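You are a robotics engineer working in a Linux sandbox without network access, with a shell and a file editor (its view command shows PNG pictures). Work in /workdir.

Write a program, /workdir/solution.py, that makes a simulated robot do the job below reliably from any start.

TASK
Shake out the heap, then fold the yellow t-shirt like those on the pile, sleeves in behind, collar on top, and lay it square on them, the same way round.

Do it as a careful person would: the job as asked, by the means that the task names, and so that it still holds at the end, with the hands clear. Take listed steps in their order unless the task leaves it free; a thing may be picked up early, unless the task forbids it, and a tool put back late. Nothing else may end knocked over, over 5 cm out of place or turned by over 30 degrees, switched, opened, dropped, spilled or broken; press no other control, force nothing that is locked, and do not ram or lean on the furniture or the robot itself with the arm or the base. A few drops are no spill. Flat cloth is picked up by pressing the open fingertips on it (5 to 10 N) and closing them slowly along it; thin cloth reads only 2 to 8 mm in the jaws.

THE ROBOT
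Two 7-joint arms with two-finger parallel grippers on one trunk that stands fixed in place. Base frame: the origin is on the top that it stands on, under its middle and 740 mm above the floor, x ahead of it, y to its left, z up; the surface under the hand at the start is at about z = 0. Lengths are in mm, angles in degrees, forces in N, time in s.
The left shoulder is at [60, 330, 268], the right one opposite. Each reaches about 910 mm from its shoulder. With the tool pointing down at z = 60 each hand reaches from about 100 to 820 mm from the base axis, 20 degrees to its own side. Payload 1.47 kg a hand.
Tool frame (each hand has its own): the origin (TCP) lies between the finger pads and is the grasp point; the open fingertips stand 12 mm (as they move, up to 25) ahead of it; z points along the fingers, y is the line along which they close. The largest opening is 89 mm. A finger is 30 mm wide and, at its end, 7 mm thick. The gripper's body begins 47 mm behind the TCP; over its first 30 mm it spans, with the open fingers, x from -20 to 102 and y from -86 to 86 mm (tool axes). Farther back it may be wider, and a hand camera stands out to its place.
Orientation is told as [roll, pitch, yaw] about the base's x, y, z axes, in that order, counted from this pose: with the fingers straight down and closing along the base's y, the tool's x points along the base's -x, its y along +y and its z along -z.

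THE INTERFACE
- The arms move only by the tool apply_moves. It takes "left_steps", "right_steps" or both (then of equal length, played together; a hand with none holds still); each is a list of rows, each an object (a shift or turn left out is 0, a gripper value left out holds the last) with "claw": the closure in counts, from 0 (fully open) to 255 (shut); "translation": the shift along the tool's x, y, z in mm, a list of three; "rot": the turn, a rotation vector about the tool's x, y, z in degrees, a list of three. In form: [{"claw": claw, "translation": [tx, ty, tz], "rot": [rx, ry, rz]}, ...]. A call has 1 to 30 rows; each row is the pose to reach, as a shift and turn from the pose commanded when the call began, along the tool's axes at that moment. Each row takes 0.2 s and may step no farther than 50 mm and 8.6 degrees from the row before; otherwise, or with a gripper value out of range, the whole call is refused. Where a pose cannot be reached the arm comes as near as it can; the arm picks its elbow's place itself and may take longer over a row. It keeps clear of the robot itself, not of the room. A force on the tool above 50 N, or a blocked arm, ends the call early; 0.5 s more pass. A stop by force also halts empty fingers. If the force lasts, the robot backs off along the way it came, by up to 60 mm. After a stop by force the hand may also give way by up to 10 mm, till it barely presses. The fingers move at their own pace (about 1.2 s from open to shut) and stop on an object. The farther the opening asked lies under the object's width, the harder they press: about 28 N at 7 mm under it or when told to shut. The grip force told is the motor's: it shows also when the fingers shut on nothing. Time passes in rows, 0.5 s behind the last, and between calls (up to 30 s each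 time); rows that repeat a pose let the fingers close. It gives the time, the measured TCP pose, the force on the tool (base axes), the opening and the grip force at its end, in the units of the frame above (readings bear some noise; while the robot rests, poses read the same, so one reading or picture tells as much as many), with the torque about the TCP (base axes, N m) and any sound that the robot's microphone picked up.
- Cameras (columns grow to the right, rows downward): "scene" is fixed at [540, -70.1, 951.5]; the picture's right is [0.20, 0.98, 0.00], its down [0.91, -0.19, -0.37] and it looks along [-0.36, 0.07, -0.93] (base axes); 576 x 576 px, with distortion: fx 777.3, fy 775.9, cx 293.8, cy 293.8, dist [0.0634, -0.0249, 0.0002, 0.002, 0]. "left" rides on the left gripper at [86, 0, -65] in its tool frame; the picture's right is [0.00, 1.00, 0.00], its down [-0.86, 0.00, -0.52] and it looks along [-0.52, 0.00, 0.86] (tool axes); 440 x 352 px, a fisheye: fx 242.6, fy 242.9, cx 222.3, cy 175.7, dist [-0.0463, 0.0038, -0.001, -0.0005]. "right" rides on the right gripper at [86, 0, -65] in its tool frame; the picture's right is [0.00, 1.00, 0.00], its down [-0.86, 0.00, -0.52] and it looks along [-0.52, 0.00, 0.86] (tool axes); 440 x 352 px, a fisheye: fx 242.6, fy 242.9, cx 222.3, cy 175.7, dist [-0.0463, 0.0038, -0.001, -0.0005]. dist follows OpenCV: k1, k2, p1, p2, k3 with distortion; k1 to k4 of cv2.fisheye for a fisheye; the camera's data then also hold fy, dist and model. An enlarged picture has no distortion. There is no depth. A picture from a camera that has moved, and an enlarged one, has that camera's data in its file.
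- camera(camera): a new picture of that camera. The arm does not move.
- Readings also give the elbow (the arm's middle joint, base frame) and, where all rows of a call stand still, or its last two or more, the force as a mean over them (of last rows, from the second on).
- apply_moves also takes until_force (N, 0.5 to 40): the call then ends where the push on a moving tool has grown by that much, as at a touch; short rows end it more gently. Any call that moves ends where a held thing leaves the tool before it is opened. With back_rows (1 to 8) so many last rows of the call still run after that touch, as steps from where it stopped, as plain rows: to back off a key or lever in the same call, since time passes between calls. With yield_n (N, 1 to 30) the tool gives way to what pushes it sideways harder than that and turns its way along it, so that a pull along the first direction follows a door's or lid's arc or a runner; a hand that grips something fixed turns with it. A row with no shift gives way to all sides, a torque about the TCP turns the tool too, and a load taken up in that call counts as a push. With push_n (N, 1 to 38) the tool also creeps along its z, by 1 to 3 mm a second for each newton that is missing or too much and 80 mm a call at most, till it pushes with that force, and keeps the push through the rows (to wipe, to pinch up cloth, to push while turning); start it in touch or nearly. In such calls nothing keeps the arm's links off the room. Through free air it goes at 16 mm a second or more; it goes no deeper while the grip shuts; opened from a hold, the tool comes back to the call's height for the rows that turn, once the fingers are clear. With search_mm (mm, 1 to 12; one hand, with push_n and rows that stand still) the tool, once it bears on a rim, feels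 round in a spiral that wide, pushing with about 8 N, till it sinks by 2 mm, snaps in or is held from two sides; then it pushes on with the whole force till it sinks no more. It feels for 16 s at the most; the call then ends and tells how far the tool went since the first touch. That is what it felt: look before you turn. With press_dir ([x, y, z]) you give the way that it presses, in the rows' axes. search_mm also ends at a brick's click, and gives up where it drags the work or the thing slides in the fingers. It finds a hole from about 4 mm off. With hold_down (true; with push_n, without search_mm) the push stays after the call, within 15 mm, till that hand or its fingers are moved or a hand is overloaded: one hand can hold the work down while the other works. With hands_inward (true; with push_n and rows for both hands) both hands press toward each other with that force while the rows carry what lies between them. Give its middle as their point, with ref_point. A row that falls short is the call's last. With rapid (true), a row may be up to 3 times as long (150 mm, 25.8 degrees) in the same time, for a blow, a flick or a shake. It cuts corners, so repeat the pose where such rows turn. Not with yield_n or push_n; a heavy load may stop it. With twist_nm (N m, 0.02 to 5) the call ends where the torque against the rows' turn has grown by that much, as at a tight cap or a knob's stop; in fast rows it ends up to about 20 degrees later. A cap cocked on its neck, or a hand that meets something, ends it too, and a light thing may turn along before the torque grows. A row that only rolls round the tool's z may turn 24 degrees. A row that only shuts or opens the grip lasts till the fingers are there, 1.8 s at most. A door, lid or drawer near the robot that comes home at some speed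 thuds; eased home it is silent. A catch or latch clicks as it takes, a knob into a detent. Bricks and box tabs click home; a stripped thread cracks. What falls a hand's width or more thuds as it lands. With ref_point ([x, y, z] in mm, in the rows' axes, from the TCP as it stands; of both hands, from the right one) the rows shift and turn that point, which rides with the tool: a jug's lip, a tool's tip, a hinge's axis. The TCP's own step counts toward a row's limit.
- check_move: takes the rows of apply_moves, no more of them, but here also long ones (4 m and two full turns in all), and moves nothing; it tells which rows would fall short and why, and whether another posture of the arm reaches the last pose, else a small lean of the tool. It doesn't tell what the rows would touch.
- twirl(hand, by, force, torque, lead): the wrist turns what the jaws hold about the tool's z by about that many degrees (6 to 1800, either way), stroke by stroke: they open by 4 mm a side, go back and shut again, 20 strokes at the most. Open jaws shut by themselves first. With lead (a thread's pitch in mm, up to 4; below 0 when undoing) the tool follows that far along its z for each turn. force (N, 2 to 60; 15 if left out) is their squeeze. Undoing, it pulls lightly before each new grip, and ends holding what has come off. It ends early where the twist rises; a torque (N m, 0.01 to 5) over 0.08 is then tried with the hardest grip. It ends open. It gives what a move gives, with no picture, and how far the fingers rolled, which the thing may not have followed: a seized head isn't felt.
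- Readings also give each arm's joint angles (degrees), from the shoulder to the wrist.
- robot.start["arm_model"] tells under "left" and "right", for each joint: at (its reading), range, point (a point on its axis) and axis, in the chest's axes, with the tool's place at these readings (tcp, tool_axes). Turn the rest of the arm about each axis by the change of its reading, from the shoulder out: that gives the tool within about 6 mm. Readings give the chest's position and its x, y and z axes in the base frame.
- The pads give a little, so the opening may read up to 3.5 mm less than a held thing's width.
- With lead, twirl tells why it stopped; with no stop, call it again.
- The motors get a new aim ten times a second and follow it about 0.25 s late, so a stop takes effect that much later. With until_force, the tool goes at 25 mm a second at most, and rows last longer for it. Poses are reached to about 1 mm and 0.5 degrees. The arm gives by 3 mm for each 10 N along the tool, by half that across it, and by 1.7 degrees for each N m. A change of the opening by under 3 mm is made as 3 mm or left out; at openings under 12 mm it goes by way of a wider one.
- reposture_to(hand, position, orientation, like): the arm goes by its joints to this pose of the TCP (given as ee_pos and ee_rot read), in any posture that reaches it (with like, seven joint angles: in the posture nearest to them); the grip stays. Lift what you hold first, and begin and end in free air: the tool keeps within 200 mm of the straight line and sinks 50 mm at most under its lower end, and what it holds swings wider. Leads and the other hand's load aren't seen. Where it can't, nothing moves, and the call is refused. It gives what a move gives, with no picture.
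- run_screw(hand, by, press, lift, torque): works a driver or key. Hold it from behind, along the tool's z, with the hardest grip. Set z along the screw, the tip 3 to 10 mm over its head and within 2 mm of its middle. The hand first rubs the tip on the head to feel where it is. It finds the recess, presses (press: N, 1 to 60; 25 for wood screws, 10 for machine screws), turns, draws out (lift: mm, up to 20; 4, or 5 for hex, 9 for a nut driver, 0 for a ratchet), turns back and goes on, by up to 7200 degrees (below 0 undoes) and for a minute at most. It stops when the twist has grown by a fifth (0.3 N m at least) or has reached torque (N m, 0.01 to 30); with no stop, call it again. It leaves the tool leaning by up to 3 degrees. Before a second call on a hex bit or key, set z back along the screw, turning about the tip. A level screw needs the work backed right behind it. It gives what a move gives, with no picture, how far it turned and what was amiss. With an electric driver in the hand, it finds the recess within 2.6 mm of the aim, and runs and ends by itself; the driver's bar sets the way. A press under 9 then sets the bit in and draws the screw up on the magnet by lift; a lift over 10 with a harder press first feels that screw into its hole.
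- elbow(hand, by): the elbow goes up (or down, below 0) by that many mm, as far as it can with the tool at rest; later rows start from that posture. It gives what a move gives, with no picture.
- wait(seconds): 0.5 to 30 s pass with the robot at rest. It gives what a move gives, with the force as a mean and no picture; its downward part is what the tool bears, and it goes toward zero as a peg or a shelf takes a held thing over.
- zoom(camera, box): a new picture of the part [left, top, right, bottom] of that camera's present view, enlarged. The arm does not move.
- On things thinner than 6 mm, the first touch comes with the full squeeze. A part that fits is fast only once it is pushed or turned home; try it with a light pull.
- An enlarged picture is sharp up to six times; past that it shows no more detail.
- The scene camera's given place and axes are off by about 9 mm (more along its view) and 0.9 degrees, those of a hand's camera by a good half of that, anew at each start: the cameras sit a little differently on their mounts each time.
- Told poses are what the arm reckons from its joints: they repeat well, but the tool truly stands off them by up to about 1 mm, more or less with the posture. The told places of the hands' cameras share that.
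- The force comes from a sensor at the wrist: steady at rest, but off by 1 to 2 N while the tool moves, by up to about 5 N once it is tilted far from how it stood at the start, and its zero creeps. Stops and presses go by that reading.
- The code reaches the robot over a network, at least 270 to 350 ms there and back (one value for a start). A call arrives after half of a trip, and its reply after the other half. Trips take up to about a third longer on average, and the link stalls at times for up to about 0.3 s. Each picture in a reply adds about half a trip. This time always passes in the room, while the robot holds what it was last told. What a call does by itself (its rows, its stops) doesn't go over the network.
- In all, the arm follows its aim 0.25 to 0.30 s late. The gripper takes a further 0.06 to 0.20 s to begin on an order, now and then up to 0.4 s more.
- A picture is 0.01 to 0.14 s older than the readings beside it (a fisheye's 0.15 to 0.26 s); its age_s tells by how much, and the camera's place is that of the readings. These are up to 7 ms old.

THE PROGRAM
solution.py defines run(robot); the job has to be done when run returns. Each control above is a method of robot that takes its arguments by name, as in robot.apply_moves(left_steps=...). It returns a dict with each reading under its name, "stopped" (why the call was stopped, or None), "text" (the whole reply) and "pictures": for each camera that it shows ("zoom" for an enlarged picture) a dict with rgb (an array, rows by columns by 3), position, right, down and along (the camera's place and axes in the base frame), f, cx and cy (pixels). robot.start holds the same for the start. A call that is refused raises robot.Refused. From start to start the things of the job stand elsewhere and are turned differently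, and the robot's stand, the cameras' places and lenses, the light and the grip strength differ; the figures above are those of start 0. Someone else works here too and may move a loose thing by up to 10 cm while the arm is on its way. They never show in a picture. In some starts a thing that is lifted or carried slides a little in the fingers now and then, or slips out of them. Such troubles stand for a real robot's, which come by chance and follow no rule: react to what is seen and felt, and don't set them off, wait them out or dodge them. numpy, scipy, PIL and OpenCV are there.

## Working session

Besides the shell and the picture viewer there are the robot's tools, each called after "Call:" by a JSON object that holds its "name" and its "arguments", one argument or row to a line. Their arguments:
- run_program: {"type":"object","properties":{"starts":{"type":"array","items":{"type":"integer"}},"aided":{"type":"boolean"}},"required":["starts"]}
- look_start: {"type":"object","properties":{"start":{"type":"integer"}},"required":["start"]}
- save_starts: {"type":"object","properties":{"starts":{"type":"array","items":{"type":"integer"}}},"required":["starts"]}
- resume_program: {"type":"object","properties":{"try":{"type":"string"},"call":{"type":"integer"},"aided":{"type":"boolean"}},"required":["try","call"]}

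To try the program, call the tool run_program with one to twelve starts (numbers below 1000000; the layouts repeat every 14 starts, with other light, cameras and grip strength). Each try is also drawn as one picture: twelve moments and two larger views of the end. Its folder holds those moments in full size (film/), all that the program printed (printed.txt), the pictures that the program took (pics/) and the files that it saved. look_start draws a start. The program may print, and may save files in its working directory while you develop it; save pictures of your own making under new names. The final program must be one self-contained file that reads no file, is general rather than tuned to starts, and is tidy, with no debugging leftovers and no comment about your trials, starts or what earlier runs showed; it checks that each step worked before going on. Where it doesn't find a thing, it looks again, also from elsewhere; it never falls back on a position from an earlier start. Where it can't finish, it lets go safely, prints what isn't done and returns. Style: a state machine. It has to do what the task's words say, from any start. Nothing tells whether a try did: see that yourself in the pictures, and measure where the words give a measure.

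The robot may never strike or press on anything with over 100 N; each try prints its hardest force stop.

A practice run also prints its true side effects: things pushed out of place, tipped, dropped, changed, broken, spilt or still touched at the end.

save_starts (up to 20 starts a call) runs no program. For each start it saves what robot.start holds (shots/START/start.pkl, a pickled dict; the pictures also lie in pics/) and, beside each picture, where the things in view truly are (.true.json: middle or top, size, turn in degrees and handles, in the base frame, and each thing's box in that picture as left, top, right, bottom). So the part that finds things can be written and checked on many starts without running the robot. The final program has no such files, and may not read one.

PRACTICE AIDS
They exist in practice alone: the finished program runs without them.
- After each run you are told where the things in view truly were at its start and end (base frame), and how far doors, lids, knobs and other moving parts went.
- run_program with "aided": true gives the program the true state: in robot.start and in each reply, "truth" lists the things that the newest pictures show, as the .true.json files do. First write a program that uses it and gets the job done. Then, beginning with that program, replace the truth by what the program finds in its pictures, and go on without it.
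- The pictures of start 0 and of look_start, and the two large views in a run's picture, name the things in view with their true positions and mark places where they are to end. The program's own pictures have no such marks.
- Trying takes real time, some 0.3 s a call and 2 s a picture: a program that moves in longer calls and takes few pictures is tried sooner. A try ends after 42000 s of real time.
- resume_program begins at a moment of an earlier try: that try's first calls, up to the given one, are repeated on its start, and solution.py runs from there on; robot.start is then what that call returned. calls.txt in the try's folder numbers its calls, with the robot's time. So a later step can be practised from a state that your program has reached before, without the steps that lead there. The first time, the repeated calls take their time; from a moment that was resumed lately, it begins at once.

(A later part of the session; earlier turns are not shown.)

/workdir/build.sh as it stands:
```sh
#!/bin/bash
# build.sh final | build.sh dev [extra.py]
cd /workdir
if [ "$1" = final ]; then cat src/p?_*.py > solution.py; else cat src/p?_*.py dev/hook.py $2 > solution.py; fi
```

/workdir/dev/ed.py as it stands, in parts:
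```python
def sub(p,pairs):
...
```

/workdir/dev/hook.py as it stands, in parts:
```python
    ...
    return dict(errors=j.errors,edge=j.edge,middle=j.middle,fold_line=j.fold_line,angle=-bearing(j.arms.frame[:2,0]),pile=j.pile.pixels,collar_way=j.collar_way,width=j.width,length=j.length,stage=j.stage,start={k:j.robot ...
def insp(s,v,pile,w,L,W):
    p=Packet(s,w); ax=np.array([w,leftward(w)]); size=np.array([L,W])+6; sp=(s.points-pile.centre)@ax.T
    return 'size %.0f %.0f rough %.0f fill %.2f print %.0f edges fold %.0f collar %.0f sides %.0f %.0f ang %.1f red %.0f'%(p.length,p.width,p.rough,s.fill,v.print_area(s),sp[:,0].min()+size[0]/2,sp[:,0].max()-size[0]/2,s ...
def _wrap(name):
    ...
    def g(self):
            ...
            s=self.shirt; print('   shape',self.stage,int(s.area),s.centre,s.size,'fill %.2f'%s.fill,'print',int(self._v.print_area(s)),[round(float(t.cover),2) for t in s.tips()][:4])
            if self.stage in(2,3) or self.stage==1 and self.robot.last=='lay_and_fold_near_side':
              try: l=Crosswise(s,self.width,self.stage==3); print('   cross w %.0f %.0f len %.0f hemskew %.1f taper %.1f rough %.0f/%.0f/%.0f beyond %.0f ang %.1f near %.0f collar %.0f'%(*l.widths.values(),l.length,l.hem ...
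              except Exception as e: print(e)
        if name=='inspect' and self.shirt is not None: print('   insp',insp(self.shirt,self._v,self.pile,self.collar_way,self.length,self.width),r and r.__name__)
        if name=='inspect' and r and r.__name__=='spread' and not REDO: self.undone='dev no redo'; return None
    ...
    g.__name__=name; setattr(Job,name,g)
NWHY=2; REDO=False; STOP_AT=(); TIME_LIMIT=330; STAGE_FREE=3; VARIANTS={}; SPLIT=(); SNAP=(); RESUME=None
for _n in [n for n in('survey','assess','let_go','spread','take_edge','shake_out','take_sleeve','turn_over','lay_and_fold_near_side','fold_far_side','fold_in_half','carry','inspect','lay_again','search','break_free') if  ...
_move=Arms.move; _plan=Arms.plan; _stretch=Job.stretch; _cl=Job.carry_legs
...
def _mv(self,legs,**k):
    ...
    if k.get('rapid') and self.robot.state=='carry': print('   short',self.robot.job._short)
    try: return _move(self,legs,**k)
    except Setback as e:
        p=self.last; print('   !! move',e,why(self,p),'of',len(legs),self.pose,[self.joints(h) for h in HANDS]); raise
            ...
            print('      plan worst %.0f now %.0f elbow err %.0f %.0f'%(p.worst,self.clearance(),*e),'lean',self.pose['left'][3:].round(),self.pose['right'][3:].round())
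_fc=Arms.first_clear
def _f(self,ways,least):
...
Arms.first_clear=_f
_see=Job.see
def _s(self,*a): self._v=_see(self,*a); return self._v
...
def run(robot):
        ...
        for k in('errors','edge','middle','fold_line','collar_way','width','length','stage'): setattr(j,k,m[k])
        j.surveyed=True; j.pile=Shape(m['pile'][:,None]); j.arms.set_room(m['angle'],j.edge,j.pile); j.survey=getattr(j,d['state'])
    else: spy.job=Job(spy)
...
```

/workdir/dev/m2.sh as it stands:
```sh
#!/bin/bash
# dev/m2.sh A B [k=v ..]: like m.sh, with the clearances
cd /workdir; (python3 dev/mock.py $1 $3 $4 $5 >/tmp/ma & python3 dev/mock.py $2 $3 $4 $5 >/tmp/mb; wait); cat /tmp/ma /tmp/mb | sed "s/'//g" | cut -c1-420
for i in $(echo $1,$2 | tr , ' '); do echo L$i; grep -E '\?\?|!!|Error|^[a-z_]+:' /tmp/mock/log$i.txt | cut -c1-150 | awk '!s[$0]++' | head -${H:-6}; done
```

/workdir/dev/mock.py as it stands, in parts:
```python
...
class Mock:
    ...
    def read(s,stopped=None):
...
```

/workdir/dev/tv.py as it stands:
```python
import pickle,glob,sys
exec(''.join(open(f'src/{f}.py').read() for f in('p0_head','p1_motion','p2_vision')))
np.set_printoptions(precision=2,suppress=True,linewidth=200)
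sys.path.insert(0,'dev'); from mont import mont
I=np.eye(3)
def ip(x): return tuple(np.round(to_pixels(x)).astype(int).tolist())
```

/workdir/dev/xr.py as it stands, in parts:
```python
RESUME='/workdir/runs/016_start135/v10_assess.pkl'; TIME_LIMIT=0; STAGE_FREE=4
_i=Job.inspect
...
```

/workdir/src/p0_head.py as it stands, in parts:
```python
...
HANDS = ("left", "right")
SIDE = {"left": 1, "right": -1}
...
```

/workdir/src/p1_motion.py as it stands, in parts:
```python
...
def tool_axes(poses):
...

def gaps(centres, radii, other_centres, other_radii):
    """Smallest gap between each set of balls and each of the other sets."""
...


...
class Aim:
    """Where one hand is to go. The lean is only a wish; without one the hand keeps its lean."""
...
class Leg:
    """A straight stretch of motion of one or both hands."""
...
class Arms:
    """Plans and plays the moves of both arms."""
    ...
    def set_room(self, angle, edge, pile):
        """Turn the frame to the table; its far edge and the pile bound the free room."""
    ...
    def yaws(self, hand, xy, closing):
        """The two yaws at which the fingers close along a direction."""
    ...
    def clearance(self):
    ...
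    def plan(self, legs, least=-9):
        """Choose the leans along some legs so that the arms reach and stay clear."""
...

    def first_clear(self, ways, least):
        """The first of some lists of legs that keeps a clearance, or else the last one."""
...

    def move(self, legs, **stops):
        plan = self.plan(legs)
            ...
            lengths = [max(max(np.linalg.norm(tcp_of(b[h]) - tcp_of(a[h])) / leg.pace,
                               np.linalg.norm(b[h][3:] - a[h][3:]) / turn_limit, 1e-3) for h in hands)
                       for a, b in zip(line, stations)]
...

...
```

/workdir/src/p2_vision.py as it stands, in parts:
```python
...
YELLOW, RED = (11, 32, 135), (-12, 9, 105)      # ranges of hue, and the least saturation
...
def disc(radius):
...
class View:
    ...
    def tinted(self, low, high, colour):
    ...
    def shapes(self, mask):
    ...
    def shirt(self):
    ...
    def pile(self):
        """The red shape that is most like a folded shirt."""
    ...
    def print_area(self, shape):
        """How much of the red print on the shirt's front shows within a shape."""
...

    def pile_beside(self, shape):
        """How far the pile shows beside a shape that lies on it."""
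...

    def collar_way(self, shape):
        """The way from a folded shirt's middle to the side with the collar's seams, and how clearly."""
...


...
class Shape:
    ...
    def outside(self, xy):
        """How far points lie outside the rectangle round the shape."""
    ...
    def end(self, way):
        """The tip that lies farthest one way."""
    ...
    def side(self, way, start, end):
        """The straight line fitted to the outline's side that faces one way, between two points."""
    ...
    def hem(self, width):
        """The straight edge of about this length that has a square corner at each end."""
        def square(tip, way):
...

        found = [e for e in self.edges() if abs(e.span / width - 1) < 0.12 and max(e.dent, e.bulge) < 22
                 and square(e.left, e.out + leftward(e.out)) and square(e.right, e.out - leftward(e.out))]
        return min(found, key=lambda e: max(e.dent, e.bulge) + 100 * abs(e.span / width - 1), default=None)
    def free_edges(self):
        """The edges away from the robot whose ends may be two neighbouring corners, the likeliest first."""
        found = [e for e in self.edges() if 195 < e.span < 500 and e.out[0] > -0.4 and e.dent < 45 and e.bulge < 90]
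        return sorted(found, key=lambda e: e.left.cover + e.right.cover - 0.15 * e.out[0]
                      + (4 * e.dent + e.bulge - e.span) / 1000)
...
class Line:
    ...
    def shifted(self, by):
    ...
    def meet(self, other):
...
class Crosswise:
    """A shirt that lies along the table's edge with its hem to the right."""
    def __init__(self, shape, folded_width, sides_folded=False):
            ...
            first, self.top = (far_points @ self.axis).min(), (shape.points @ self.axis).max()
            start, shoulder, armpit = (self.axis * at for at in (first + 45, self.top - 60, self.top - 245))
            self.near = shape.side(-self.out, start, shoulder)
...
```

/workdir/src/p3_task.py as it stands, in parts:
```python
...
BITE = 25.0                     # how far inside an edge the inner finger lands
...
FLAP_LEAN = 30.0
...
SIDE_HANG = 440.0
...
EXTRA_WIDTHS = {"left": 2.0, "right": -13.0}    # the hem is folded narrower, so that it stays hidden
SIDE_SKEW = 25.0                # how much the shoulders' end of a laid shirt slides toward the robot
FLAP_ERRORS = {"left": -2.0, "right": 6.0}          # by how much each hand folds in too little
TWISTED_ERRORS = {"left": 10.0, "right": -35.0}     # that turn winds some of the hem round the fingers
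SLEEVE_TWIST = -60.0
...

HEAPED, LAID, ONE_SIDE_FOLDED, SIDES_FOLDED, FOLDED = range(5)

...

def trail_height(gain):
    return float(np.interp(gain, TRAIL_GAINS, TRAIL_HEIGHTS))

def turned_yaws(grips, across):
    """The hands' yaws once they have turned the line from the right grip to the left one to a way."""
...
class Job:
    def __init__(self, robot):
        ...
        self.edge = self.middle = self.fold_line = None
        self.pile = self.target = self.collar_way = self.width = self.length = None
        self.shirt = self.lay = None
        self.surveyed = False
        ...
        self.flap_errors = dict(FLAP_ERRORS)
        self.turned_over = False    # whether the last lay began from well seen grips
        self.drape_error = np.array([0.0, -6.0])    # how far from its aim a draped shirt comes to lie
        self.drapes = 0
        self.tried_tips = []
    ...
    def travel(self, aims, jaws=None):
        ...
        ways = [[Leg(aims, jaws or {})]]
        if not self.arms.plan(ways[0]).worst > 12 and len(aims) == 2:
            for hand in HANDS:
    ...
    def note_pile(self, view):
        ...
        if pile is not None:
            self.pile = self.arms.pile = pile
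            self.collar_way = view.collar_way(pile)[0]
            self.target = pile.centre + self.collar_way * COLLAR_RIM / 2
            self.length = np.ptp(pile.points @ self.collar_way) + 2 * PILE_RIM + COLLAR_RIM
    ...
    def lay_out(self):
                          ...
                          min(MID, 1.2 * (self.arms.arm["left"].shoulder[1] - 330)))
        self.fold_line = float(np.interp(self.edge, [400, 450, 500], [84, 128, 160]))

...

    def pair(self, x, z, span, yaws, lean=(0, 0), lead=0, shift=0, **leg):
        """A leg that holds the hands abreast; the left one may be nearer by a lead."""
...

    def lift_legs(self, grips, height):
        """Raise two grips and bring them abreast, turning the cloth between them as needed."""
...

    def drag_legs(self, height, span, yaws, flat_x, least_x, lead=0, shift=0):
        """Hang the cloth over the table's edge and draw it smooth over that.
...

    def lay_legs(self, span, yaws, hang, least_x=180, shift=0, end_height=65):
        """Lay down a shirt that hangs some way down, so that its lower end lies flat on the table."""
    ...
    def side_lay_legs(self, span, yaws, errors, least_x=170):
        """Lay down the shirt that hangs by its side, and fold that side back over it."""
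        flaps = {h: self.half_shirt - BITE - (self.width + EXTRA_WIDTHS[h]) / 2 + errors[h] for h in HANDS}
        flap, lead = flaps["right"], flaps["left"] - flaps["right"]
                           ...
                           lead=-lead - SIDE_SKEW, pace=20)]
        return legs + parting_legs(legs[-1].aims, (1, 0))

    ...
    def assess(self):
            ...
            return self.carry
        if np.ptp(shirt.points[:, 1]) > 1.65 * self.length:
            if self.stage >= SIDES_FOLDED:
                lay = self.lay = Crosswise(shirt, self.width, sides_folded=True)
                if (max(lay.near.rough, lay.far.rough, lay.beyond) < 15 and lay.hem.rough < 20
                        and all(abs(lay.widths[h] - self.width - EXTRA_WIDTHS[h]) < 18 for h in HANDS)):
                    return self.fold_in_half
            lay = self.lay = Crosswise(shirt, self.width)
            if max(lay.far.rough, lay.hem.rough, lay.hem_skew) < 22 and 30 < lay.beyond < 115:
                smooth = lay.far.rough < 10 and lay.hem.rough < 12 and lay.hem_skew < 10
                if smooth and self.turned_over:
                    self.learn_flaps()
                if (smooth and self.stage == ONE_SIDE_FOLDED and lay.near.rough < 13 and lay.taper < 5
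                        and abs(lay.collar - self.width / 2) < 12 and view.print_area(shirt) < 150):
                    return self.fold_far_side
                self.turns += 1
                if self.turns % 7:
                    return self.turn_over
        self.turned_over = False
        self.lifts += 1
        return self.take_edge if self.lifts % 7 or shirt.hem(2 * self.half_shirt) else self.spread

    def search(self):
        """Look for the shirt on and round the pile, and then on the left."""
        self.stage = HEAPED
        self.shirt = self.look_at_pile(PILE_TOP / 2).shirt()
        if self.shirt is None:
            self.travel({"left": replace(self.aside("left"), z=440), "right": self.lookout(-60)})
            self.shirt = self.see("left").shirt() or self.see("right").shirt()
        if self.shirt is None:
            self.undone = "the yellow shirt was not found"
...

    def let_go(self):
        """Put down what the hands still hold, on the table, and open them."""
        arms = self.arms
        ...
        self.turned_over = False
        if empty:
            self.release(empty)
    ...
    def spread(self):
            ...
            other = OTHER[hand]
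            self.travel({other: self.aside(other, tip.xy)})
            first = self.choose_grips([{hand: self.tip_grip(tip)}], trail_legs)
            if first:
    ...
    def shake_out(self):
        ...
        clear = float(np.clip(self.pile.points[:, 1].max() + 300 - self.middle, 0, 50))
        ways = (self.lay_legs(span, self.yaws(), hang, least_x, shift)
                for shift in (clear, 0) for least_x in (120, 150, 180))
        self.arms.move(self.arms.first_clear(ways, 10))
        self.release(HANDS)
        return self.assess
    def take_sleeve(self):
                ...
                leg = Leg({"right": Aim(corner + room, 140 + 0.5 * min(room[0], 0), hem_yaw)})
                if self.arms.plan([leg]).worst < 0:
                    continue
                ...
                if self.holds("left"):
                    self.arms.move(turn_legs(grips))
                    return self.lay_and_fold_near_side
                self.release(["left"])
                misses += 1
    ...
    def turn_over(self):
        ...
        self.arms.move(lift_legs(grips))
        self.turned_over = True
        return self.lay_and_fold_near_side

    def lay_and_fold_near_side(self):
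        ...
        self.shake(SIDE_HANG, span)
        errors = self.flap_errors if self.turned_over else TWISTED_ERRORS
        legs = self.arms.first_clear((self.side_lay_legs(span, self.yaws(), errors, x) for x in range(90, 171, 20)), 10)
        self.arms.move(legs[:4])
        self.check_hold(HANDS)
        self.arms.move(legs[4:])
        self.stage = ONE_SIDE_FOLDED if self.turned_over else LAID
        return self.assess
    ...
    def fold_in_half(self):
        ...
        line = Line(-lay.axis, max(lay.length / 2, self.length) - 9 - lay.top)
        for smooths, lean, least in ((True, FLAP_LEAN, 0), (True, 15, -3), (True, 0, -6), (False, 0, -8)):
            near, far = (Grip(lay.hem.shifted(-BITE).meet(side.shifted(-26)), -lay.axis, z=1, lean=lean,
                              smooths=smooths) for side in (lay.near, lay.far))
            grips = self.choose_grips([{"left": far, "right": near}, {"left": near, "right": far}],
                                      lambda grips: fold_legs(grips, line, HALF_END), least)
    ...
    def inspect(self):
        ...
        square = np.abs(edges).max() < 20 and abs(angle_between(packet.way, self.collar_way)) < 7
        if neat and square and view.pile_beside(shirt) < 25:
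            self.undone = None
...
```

View /tmp/m0.png

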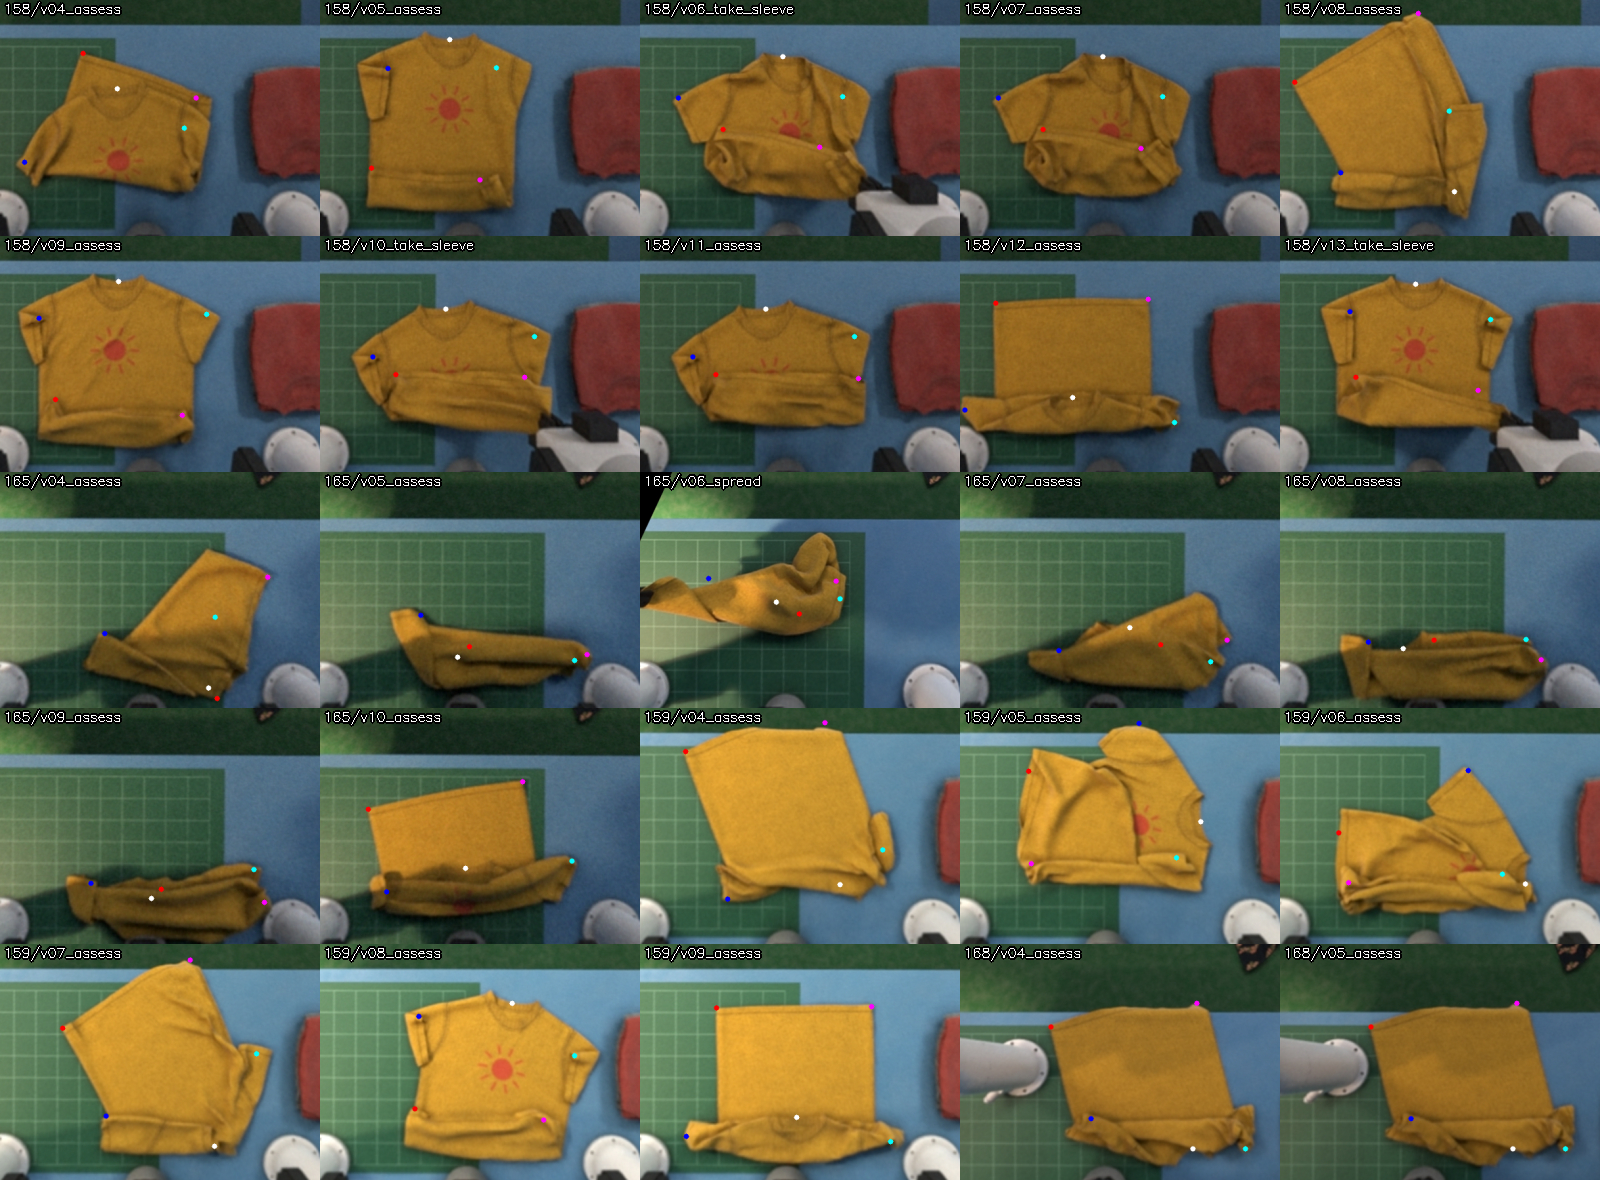

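```bash
cd /workdir && grep -h "drag end" runs/024_start16[12]/log.txt runs/020_start14[78]/log.txt | tr '\n' ';'; cat > /tmp/e2.py <<'E'
exec(open('/workdir/dev/ed.py').read())
sub('p1_motion.py',[
("def gaps(centres,",'''def turn_between(a, b):
    """How far the tool turns on the way from one pose to another."""
    straight = Rotation.from_matrix(tool_axes(a)[0].T @ tool_axes(b)[0]).magnitude()
    return max(np.degrees(straight), np.linalg.norm(b[3:] - a[3:]))


def gaps(centres,'''),
("np.linalg.norm(b[h][3:] - a[h][3:]) / turn_limit, 1e-3)","turn_between(a[h], b[h]) / turn_limit, 1e-3)"),
(("    def first_clear(self","    def move(self"),'''    def keeps(self, legs, least):
        """Whether some legs keep a clearance."""
        return self.plan(legs, least).worst >= least

'''),
])
sub('p2_vision.py',[
(("    def pile_beside(self","    def collar_way"),'''    def red_beside(self, pile):
        """A generous mask of the red things other than the pile."""
        return cv2.dilate(self.tinted(*RED) & ~cv2.dilate(pile.mask, disc(14)), disc(10))

    def pile_beside(self, shape, other_red):
        """How far the pile shows beside a shape that lies on it."""
        both = self.shapes(self.tinted(*RED) & ~other_red | cv2.dilate(shape.mask, disc(3)))
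        return shape.outside(min(both, key=lambda s: s.outside(shape.centre)).points).max()

'''),
('''        """The straight edge of about this length that has a square corner at each end."""''',
 '''        """The straight edge of about this length, away from the robot, with a square corner at each end."""'''),
("""                 and square(e.left, e.out""","""                 and e.out[0] > -0.4
                 and square(e.left, e.out"""),
("for at in (first + 45, self.top - 60, self.top - 245))","for at in (first + 45, self.top - 60, self.top - 270))"),
])
sub('p3_task.py',[
("SIDE_SKEW = 25.0                # how much the shoulders' end of a laid shirt slides toward the robot\n",""),
('FLAP_ERRORS = {"left": -2.0, "right": 6.0} ','FLAP_ERRORS = {"left": -1.0, "right": 4.0} '),
('TWISTED_ERRORS = {"left": 10.0, "right": -35.0}','TWISTED_ERRORS = {"left": 24.0, "right": -36.0}'),
("HEAPED, LAID, ONE_SIDE_FOLDED, SIDES_FOLDED, FOLDED = range(5)","HEAPED, LAID, CROSSWISE, ONE_SIDE_FOLDED, SIDES_FOLDED, FOLDED = range(6)"),
("        self.pile = self.target = self.collar_way = self.width = self.length = None\n",
 "        self.pile = self.other_red = self.target = self.collar_way = self.width = self.length = None\n"),
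("        self.turned_over = False    # whether the last lay began from well seen grips\n",
 "        self.twisted = False        # whether the hem is wound round the fingers that hold the shirt's side\n"
 "        self.smooth = False         # whether the side by which it was taken lay smooth\n"),
("np.array([0.0, -6.0])    #","np.array([-6.0, -3.0])   #"),
("""            self.pile = self.arms.pile = pile
""","""            self.pile = self.arms.pile = pile
            self.other_red = view.red_beside(pile)
"""),
("[84, 128, 160]","[110, 146, 175]"),
(("    def pair(self","    def lift_legs(self"),'''    def pair(self, x, z, span, yaws, lean=(0, 0), shift=0, **leg):
        """A leg that holds the hands abreast; x and z are one value, or one for each hand."""
        return Leg({h: Aim((x, self.middle + shift + SIDE[h] * span / 2), z, yaws[h], lean)
                    for h, x, z in zip(HANDS, np.broadcast_to(x, 2), np.broadcast_to(z, 2))}, **leg)

'''),
(("    def drag_legs(self","    def lay_legs(self"),'''    def drag_legs(self, height, span, yaws, flat_x, least_x, shift=0):
        """Hang the cloth over the table's edge and draw it smooth over that.

        It ends lying as if the hands had drawn it along the table to some x; they rise instead of
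        coming nearer than the least x.
        """
        gain = np.maximum(np.subtract(least_x, flat_x), 10)
        return [self.pair(self.edge + 45, height - 60, span, yaws, shift=shift),
                self.pair(self.edge + 45, 170, span, yaws, shift=shift),
                self.pair(self.edge - 90 + flat_x - np.max(flat_x), 80, span, yaws, shift=shift),
                self.pair(flat_x + gain, np.interp(gain, TRAIL_GAINS, TRAIL_HEIGHTS), span, yaws, shift=shift, pace=36)]

'''),
(("def trail_height(gain):","def turned_yaws"),""),
(("        flaps = {h: self.half_shirt","        return legs + parting_legs(legs[-1].aims, (1, 0))"),
"""        flaps = np.array([self.half_shirt - BITE - (self.width + EXTRA_WIDTHS[h]) / 2 + errors[h] for h in HANDS])
        legs = self.drag_legs(SIDE_HANG, span, yaws, self.fold_line - flaps, least_x)
        legs += [self.pair(self.fold_line + 14, 55, span - SIDE_SLACK / 2, yaws, (-FLAP_LEAN / 2, 0), pace=28),
                 self.pair(self.fold_line + flaps - LOOP, FLAP_END, span - SIDE_SLACK, yaws, (-FLAP_LEAN, 0), pace=20)]
"""),
(("        if np.ptp(shirt.points[:, 1]) > 1.65 * self.length:","    def search(self):"),
'''        if np.ptp(shirt.points[:, 1]) > 1.65 * self.length:
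            step = self.next_fold(view)
            if step:
                return step
        self.lifts += 1
        return self.take_edge if self.lifts % 7 or shirt.hem(2 * self.half_shirt) else self.spread

    def next_fold(self, view):
        """The step for a shirt that may lie along the table's edge, or None if it is not fit for any."""
        if self.stage >= SIDES_FOLDED:
            lay = self.lay = Crosswise(self.shirt, self.width, sides_folded=True)
            if (max(lay.near.rough, lay.far.rough) < 14 and lay.beyond < 9 and lay.hem.rough < 20
                    and all(abs(lay.widths[h] - self.width - EXTRA_WIDTHS[h]) < 18 for h in HANDS)):
                return self.fold_in_half
        lay = self.lay = Crosswise(self.shirt, self.width)
        self.smooth = lay.far.rough < 10 and lay.hem.rough < 13 and lay.hem_skew < 10
        passable = self.stage > LAID and max(lay.far.rough, lay.hem.rough, lay.hem_skew) < 22 and lay.beyond < 130
        if not passable and not (self.smooth and 30 < lay.beyond < 115):
            return None
        if (self.stage == ONE_SIDE_FOLDED and self.smooth
                and abs(lay.widths["left"] - lay.collar - self.half_shirt - RIM) < 15):
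            self.learn_flaps()
            if (lay.near.rough < 13 and lay.taper < 5 and abs(lay.collar - self.width / 2) < 12
                    and view.print_area(self.shirt) < 150):
                return self.fold_far_side
        self.turns += 1
        return self.turn_over if self.turns % 7 else None

'''),
("        self.turned_over = False\n\n    def let_go","\n    def let_go"),
("        self.turned_over = False\n        if empty:","        if empty:"),
("""            self.travel({other: self.aside(other, tip.xy)})
""","""            if not arms.keeps([Leg({other: self.aside(other, tip.xy)})], -5):
                continue
            self.travel({other: self.aside(other, tip.xy)})
"""),
(("        ways = (self.lay_legs(span","        self.release(HANDS)"),
"""        for shift, least_x in itertools.product((clear, 0), (120, 150, 180)):
            legs = self.lay_legs(span, self.yaws(), hang, least_x, shift)
            if self.arms.keeps(legs, 10):
                break
        self.arms.move(legs)
"""),
("if self.arms.plan([leg]).worst < 0:","if not self.arms.keeps([leg], 0):"),
("if not self.arms.plan(ways[0]).worst > 12 and len(aims) == 2:","if len(aims) == 2 and not self.arms.keeps(ways[0], 12):"),
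("        self.turned_over = False\n        grips =","        grips ="),
("        self.turned_over = True\n","        self.twisted = False\n"),
("""                    self.arms.move(turn_legs(grips))
""","""                    self.arms.move(turn_legs(grips))
                    self.twisted, self.smooth = True, False
"""),
(("        errors = self.flap_errors if","        self.arms.move(legs[:4])"),
"""        errors, least_x = TWISTED_ERRORS if self.twisted else self.flap_errors, [170, 170]
        for i in range(2):
            for x in range(70, 171, 10):
                least_x[i] = x
                legs = self.side_lay_legs(span, self.yaws(), errors, least_x)
                if self.arms.keeps(legs[:4], 10):
                    break
"""),
("ONE_SIDE_FOLDED if self.turned_over else LAID","ONE_SIDE_FOLDED if self.smooth else CROSSWISE"),
(("        for smooths, lean, least in","            grips = self.choose_grips([{\"left\": far"),
"""        ends = [lay.hem.meet(side.shifted(-26)) for side in (lay.near, lay.far)]
        bite = BITE + np.clip(40 - self.pile.outside(np.array(ends)).min(), 0, 12)
        for smooths, lean, least in ((True, FLAP_LEAN, 3), (True, 15, 3), (False, 15, 2), (False, 0, -2), (False, 0, -8)):
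            near, far = (Grip(end + bite * lay.axis, -lay.axis, z=1, lean=lean) for end in ends)
            near.smooths, far.smooths = smooths, least > 0
"""),
("view.pile_beside(shirt) < 25","view.pile_beside(shirt, self.other_red) < 25"),
])
sub('/workdir/dev/hook.py',[
(("_fc=Arms.first_clear","_see=Job.see"),""),
("    try: return _move(self,legs,**k)\n","    if self.robot.state in('lay_and_fold_near_side','shake_out') and not k and len(legs)>3 and legs[1].aims and legs[1].aims['left'].z==170: print('   drag end',[(np.round(a.xy).tolist(),round(a.z)) for a in legs[3].aims.values()])\n    try: return _move(self,legs,**k)\n"),
("if self.stage in(2,3) or self.stage==1 and self.robot.last=='lay_and_fold_near_side':","if self.stage in(2,3,4):"),
("self.stage==3)","self.stage==4)"),("STAGE_FREE=3","STAGE_FREE=4"),
("def insp(s,v,pile,w,L,W):","def insp(s,v,pile,w,L,W,red=np.uint8(0)):"),("v.pile_beside(s))","v.pile_beside(s,red))"),("self.length,self.width),r and","self.length,self.width,self.other_red),r and"),
("j.surveyed=True;","j.surveyed=True; j.other_red=np.uint8(0);"),("j.arms.set_room(m['angle']","j.target=j.pile.centre+2*j.collar_way; j.arms.set_room(m['angle']"),
])
E
python3 /tmp/e2.py && grep -n "turned_over\|first_clear\|lead" src/*.py; grep -n "pic v09" runs/024_start162/log.txt; grep -n "pic v08" runs/024_start161/log.txt; sed -n 55,70p runs/024_start162/calls.txt | cut -c1-100
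```

```text
   drag end L [133. 182.] R [ 133. -232.] z 45;   drag end L [120. 159.] R [ 120. -209.] z 233;   drag end L [111. 169.] R [ 124. -219.] z 45;   drag end L [130. 173.] R [  90. -223.] z 60;   drag end L [133. 126.] R [ 133. -176.] z 45;   drag end L [133. 182.] R [ 133. -232.] z 45;   drag end L [120. 154.] R [ 120. -204.] z 233;   drag end L [112. 170.] R [ 125. -220.] z 45;   drag end L [130. 158.] R [  90. -208.] z 58;   drag end L [150. 184.] R [ 150. -234.] z 233;   drag end L [120. 133.] R [ 120. -183.] z 233;   drag end L [120. 190.] R [ 120. -240.] z 190;   drag end L [120. 133.] R [ 120. -183.] z 233;   drag end L [133. 218.] R [ 133. -218.] z 45;   drag end L [120. 183.] R [ 120. -184.] z 233;   drag end L [ 90. 201.] R [ 135. -201.] z 60;   drag end L [ 93. 205.] R [  93. -205.] z 45;   drag end L [120.  99.] R [ 120. -100.] z 233;   drag end L [120. 220.] R [ 120. -220.] z 155;   drag end L [131. 213.] R [ 131. -214.] z 45;   drag end L [120. 187.] R [ 120. -188.] z 235;   drag end L [ 90. 206.] R [ 135. -207.] z 64;   drag end L [ 91. 206.] R [  91. -207.] z 45;151:   #73 pic v09_assess ([[406, -231, 1], [143, -203, 28], [183, 125, 5], [480, 108, -45]], [243.0, 211.0, 2.0], 0.78, 41.0)
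145:   #71 pic v08_assess ([[386, -267, 2], [213, -235, 16], [192, 144, 5], [476, 110, -34]], [235.0, 219.0, 2.0], 0.76, 33.0)
55 163.7 s apply_moves
56 164.0 s zoom
57 170.8 s apply_moves
58 175.6 s apply_moves
59 178.5 s apply_moves
60 181.1 s apply_moves
61 186.4 s apply_moves
62 190.5 s apply_moves
63 194.6 s apply_moves
64 196.3 s reposture_to
65 196.6 s zoom
66 204.3 s apply_moves
67 207.5 s apply_moves
68 210.0 s apply_moves
69 212.7 s apply_moves
70 219.0 s apply_moves
```

```bash
cd /workdir && ./build.sh dev && H=3 N=19 dev/m2.sh 0,12 7,8; grep LOW /tmp/mock/log{0,12,7,8}.txt| cut -c1-200; grep -h "drag end\| u [0-9]" /tmp/mock/log{0,12,7}.txt
cat > dev/xf.py <<'E'
RESUME='/workdir/runs/024_start162/v09_assess.pkl'; TIME_LIMIT=0; STAGE_FREE=9
def first(self):
    self.shirt=self.see("left").shirt(); self.lay=Crosswise(self.shirt,self.width); return self.fold_far_side
_run=Job.run
def _r(self): self.survey=lambda:first(self); _run(self)
Job.run=_r
E
(cat dev/xf.py; echo "SLEEVE_TWIST=-100.") > /tmp/x.py; ./build.sh dev /tmp/x.py
```

```text
0 cpu 65 sim 263 survey spread shake_out take_edge shake_out take_slee lay_and_f turn_over lay_and_f fold_far_ fold_in_h carry short 20 inspect let_go | Not done: the folded shirt is not on the pile.
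     {survey: [99, 41, 11, 16, 14], assess: [9, 14, 21, 52, 21], spread: [85, 22, 21, 25, 15], shake_ou: [96, 28, 19, 23, 23], take_edg: [99, 18, 32, 19, 11], take_sle: [6, 46, 18, 14, 23], lay_and_: [99, 10, 16, 31, 29], turn_ove: [99, 18, 45, 19, 7], fold_far: [99, 17, 28, 30, 22], fold_in_: [3, 20, 5, 51, 22], carry: [16, 46, 23, 42, 23], inspect: [56, 88, 22, 19, 7]}
12 cpu 41 sim 219 survey spread shake_out take_edge shake_out take_slee lay_and_f turn_over lay_and_f fold_far_ fold_in_h carry short 20 inspect let_go | Not done: the folded shirt is not on the pile.
     {survey: [99, 99, 22, 14, 14], assess: [12, 29, 23, 31, 23], spread: [99, 44, 28, 14, 6], shake_ou: [99, 20, 20, 39, 17], take_edg: [99, 45, 45, 13, 0], take_sle: [13, 37, 26, 14, 7], lay_and_: [99, 18, 39, 32, 29], turn_ove: [99, 45, 45, 12, 0], fold_far: [99, 36, 39, 23, 23], fold_in_: [8, 21, 38, 18, 29], carry: [13, 26, 21, 26, 29], inspect: [38, 99, 25, 20, 7]}
7 cpu 66 sim 253 survey spread shake_out take_edge shake_out take_slee lay_and_f turn_over lay_and_f fold_far_ fold_in_h carry short 65 inspect let_go | Not done: the folded shirt is not on the pile.
     {survey: [99, 99, 26, 14, 14], assess: [23, 47, 18, 28, 32], spread: [9, 31, 22, 27, 14], shake_ou: [99, 39, 13, 22, 41], take_edg: [99, 45, 45, 13, 0], take_sle: [16, 40, 68, 35, 5], lay_and_: [97, 37, 21, 29, 43], turn_ove: [99, 45, 45, 12, 0], fold_far: [99, 45, 27, 22, 21], fold_in_: [9, 25, 20, 46, 24], carry: [12, 39, 20, 53, 24], inspect: [68, 99, 23, 38, 7]}
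8 cpu 43 sim 248 survey spread shake_out take_edge shake_out take_slee lay_and_f turn_over lay_and_f fold_far_ fold_in_h carry short 20 inspect let_go | Not done: the folded shirt is not on the pile.
     {survey: [99, 99, 23, 14, 14], assess: [28, 53, 26, 17, 29], spread: [53, 44, 20, 22, 14], shake_ou: [99, 26, 17, 20, 40], take_edg: [99, 45, 45, 13, 0], take_sle: [14, 40, 40, 35, 5], lay_and_: [97, 37, 21, 29, 43], turn_ove: [99, 45, 45, 12, 0], fold_far: [99, 45, 30, 22, 21], fold_in_: [9, 25, 23, 46, 24], carry: [8, 38, 21, 58, 30], inspect: [28, 74, 44, 52, 7]}
L0
   ?? best between -8 (22,17) leg 0 L[276, -255, 193, -8, -32, 247] R[190, -282, 140, -16, 0, 180]
   ?? best between -14 (21,17) leg 0 L[276, -255, 193, -24, -24, 112] R[190, -282, 140, -16, 0, 180]
   ?? best right miss 8 (0,0) leg 0 L[256, -206, 275, -8, -32, 135] R[145, -282, 118, -24, 0, 180]
L12
L7
   ?? best between -9 (20,3) leg 16 L[49, -511, 282, -33, -45, 98] R[69, -654, 282, -16, -24, 98]
   ?? best between -7 (22,3) leg 14 L[171, -418, 282, 20, -19, -82] R[191, -562, 282, -8, 8, 98]
   ?? best between -0 (20,3) leg 16 L[64, -509, 282, -32, -45, 98] R[84, -652, 282, -8, -16, 98]
L8
   ?? best between -7 (21,1) leg 0 L[164, -309, 110, -9, -39, 77] R[423, -637, 330, 0, 0, 180]
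   ?? best between -7 (22,1) leg 0 L[164, -309, 110, -9, -39, 257] R[423, -637, 330, 0, 0, 180]
   ?? best right own -11 (22,1) leg 0 L[423, 345, 330, 0, 0, 180] R[164, -309, 110, -12, -55, 257]
   drag end [([120.0, 49.0], 106), ([120.0, -383.0], 106)]
   drag end [([180.0, 28.0], 328), ([180.0, -282.0], 328)]
   drag end [([80.0, 15.0], 90), ([107.0, -348.0], 45)]
   drag end [([80.0, 15.0], 45), ([70.0, -348.0], 51)]
   grips {'l': ([395.0, 11.0], 0), 'r': ([357.0, -346.0], 90)} u 13
   drag end [([184.0, 287.0], 45), ([184.0, -139.0], 45)]
   drag end [([180.0, 194.0], 221), ([180.0, -114.0], 221)]
   drag end [([117.0, 205.0], 45), ([170.0, -157.0], 45)]
   drag end [([142.0, 205.0], 45), ([130.0, -157.0], 45)]
   grips {'l': ([497.0, 176.0], 180), 'r': ([420.0, -154.0], 270)} u 51
   drag end [([134.0, 188.0], 45), ([134.0, -238.0], 45)]
   drag end [([180.0, 169.0], 276), ([180.0, -139.0], 276)]
   drag end [([91.0, 156.0], 45), ([143.0, -206.0], 45)]
   drag end [([116.0, 156.0], 45), ([103.0, -206.0], 45)]
   grips {'l': ([446.0, 141.0], 180), 'r': ([393.0, -204.0], 270)} u 27
```

Call:
{"name": "resume_program", "arguments": {
  "try": "024_start162",
  "call": 73,
  "aided": true
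}}

```text
start 162: the program ran to its end; ended at 248 s after 6 calls; force stops 0; side effects: none; picture: runs/025_start162/film.png
truly, at the start (base frame, mm): yellow t-shirt middle [269.0, -308.0, 30.0], its own corners (two of the hem, then the upper outer ends) [[341.0, -344.0, 2.0], [286.0, -282.0, 4.0], [298.0, -227.0, 1.0], [305.0, -407.0, 1.0]], the middle of its top edge [177.0, -263.0, 9.0], 18% lying open; folded red t-shirt middle [198.0, -584.0, 31.0], turned 89.0 degrees; folded grey t-shirt middle [201.0, -586.0, 10.0], turned 86.0 degrees; black thumb nut middle [322.0, -727.0, 7.0], turned 0.0 degrees; black thumb nut middle [382.0, -727.0, 7.0], turned 0.0 degrees
truly, at the end (base frame, mm): yellow t-shirt middle [238.0, -2.0, 8.0], its own corners (two of the hem, then the upper outer ends) [[299.0, -226.0, 27.0], [148.0, -200.0, 28.0], [182.0, 125.0, 5.0], [330.0, 78.0, 34.0]], the middle of its top edge [238.0, 214.0, 2.0], 56% lying open; folded red t-shirt middle [198.0, -584.0, 31.0], turned 89.0 degrees
```

```bash
cd /workdir; cat runs/025_start162/log.txt | cut -c1-170; R=runs/024_start; python3 dev/views.py 3 530 runs/025_start162/v02*.pkl ${R}162/v10*.pkl ${R}155/v14*.pkl ${R}156/v10*.pkl ${R}157/v09*.pkl ${R}166/v11*.pkl
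```

```text
start 162 None
   #1 pic v01_ ([[406, -231, 1], [143, -203, 28], [183, 125, 5], [480, 108, -45]], [243.0, 211.0, 2.0], 0.78, 41.0)
== fold_far_side
   grips {'l': ([447.0, 119.0], 176), 'r': ([378.0, -236.0], 266)} u 14
   #2 t=235.6 [31] apply l [447, 123, 27] F[0, 0, 4] o3.2 r [384, -232, 27] F[1, 0, 6] o4.0  
      plan worst 30 now 48 elbow err 3 2 lean [ -0.   0. 176.] [ -0.  -0. 266.]
   #3 t=242.1 [81] apply l [303, 131, 142] F[0, 0, 0] o40.4 r [269, -223, 143] F[0, 0, 0] o40.8  
      plan worst 23 now 61 elbow err 2 3 lean [ 8.  0. 76.] [  0.  -8. 266.]
== assess
   #4 t=246.0 [84] apply l [236, -12, 467] F[0, 0, 0] o88.8 r [428, -392, 355] F[0, 0, 0] o88.8  
      plan worst 30 now 84 elbow err 2 2 lean [ 15.   0. 180.] [  0.   0. 180.]
   #5 t=247.6 [85] repos l [237, -13, 467] F[0, 0, -1] o88.8 r [428, -391, 355] F[0, 0, 0] o88.8  
   #6 pic v02_assess ([[299, -226, 27], [148, -200, 28], [182, 125, 5], [330, 78, 34]], [238.0, 214.0, 2.0], 0.56, 42.0)
   shape 4 102124 [239.4 -16.8] [482.8 236. ] fill 0.90 print 0 [0.28, 0.29, 0.36, 0.37]
   cross w 212 231 len 480 hemskew 0.5 taper 2.6 rough 9/6/2 beyond 8 ang -0.9 near 124 collar 116 line 130 errs [-1, 4]
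Not done: dev time limit.
```

View /tmp/m0.png

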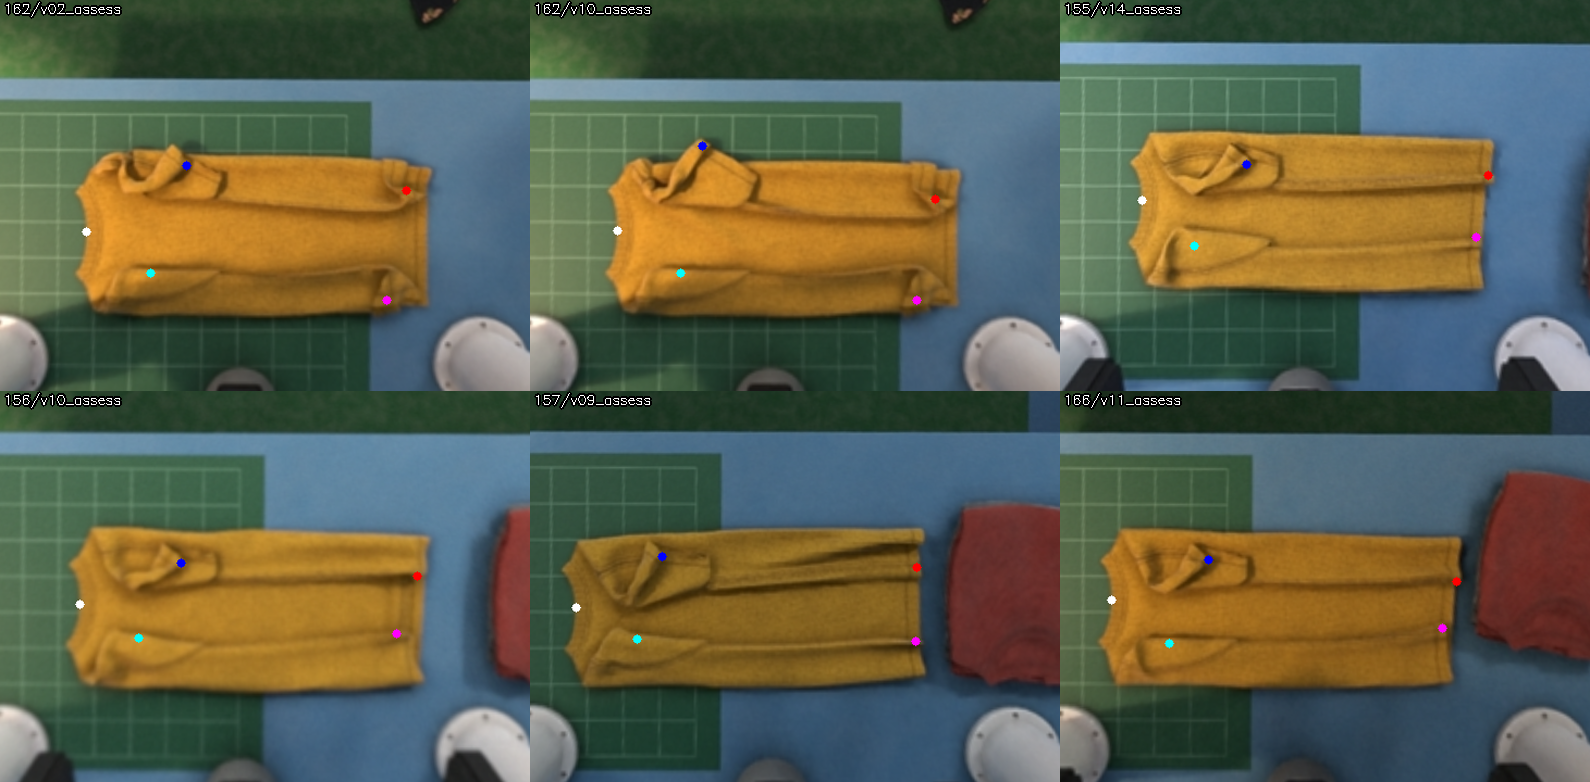

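```bash
cd /workdir && (cat dev/xf.py; echo "SLEEVE_TWIST=-85.; SLEEVE_LOOP=30.") > /tmp/x.py; ./build.sh dev /tmp/x.py
```

```text
(no output)
```

Call:
{"name": "resume_program", "arguments": {
  "try": "024_start162",
  "call": 73,
  "aided": true
}}

```text
start 162: the program ran to its end; ended at 247 s after 6 calls; force stops 0; side effects: none; picture: runs/026_start162/film.png
truly, at the start (base frame, mm): yellow t-shirt middle [269.0, -308.0, 30.0], its own corners (two of the hem, then the upper outer ends) [[341.0, -344.0, 2.0], [286.0, -282.0, 4.0], [298.0, -227.0, 1.0], [305.0, -407.0, 1.0]], the middle of its top edge [177.0, -263.0, 9.0], 18% lying open; folded red t-shirt middle [198.0, -584.0, 31.0], turned 89.0 degrees; folded grey t-shirt middle [201.0, -586.0, 10.0], turned 86.0 degrees; black thumb nut middle [322.0, -727.0, 7.0], turned 0.0 degrees; black thumb nut middle [382.0, -727.0, 7.0], turned 0.0 degrees
truly, at the end (base frame, mm): yellow t-shirt middle [233.0, -2.0, 8.0], its own corners (two of the hem, then the upper outer ends) [[297.0, -224.0, 15.0], [149.0, -201.0, 28.0], [182.0, 125.0, 5.0], [306.0, 86.0, 40.0]], the middle of its top edge [242.0, 212.0, 2.0], 54% lying open; folded red t-shirt middle [198.0, -584.0, 31.0], turned 89.0 degrees
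```

```bash
cd /workdir && (cat dev/xf.py; echo "SLEEVE_TWIST=-125.; SLEEVE_LOOP=38.") > /tmp/x.py; ./build.sh dev /tmp/x.py
```

```text
(no output)
```

Call:
{"name": "resume_program", "arguments": {
  "try": "024_start162",
  "call": 73,
  "aided": true
}}

```text
start 162: the program ran to its end; ended at 249 s after 6 calls; force stops 0; side effects: none; picture: runs/027_start162/film.png
truly, at the start (base frame, mm): yellow t-shirt middle [269.0, -308.0, 30.0], its own corners (two of the hem, then the upper outer ends) [[341.0, -344.0, 2.0], [286.0, -282.0, 4.0], [298.0, -227.0, 1.0], [305.0, -407.0, 1.0]], the middle of its top edge [177.0, -263.0, 9.0], 18% lying open; folded red t-shirt middle [198.0, -584.0, 31.0], turned 89.0 degrees; folded grey t-shirt middle [201.0, -586.0, 10.0], turned 86.0 degrees; black thumb nut middle [322.0, -727.0, 7.0], turned 0.0 degrees; black thumb nut middle [382.0, -727.0, 7.0], turned 0.0 degrees
truly, at the end (base frame, mm): yellow t-shirt middle [237.0, -2.0, 9.0], its own corners (two of the hem, then the upper outer ends) [[294.0, -227.0, 27.0], [150.0, -200.0, 28.0], [184.0, 124.0, 5.0], [302.0, 70.0, 28.0]], the middle of its top edge [243.0, 211.0, 2.0], 54% lying open; folded red t-shirt middle [198.0, -584.0, 31.0], turned 89.0 degrees
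```

```bash
cd /workdir; grep -h cross runs/02[567]_start162/log.txt | cut -c1-170; python3 dev/views.py 3 530 runs/02[567]_start162/v02*.pkl
```

```text
   cross w 212 231 len 480 hemskew 0.5 taper 2.6 rough 9/6/2 beyond 8 ang -0.9 near 124 collar 116 line 130 errs [-1, 4]
   cross w 214 211 len 480 hemskew 1.6 taper 0.5 rough 10/6/3 beyond 5 ang 1.0 near 125 collar 120 line 130 errs [-1, 4]
   cross w 210 221 len 477 hemskew 0.0 taper 1.5 rough 10/6/2 beyond 4 ang -0.3 near 126 collar 119 line 130 errs [-1, 4]
```

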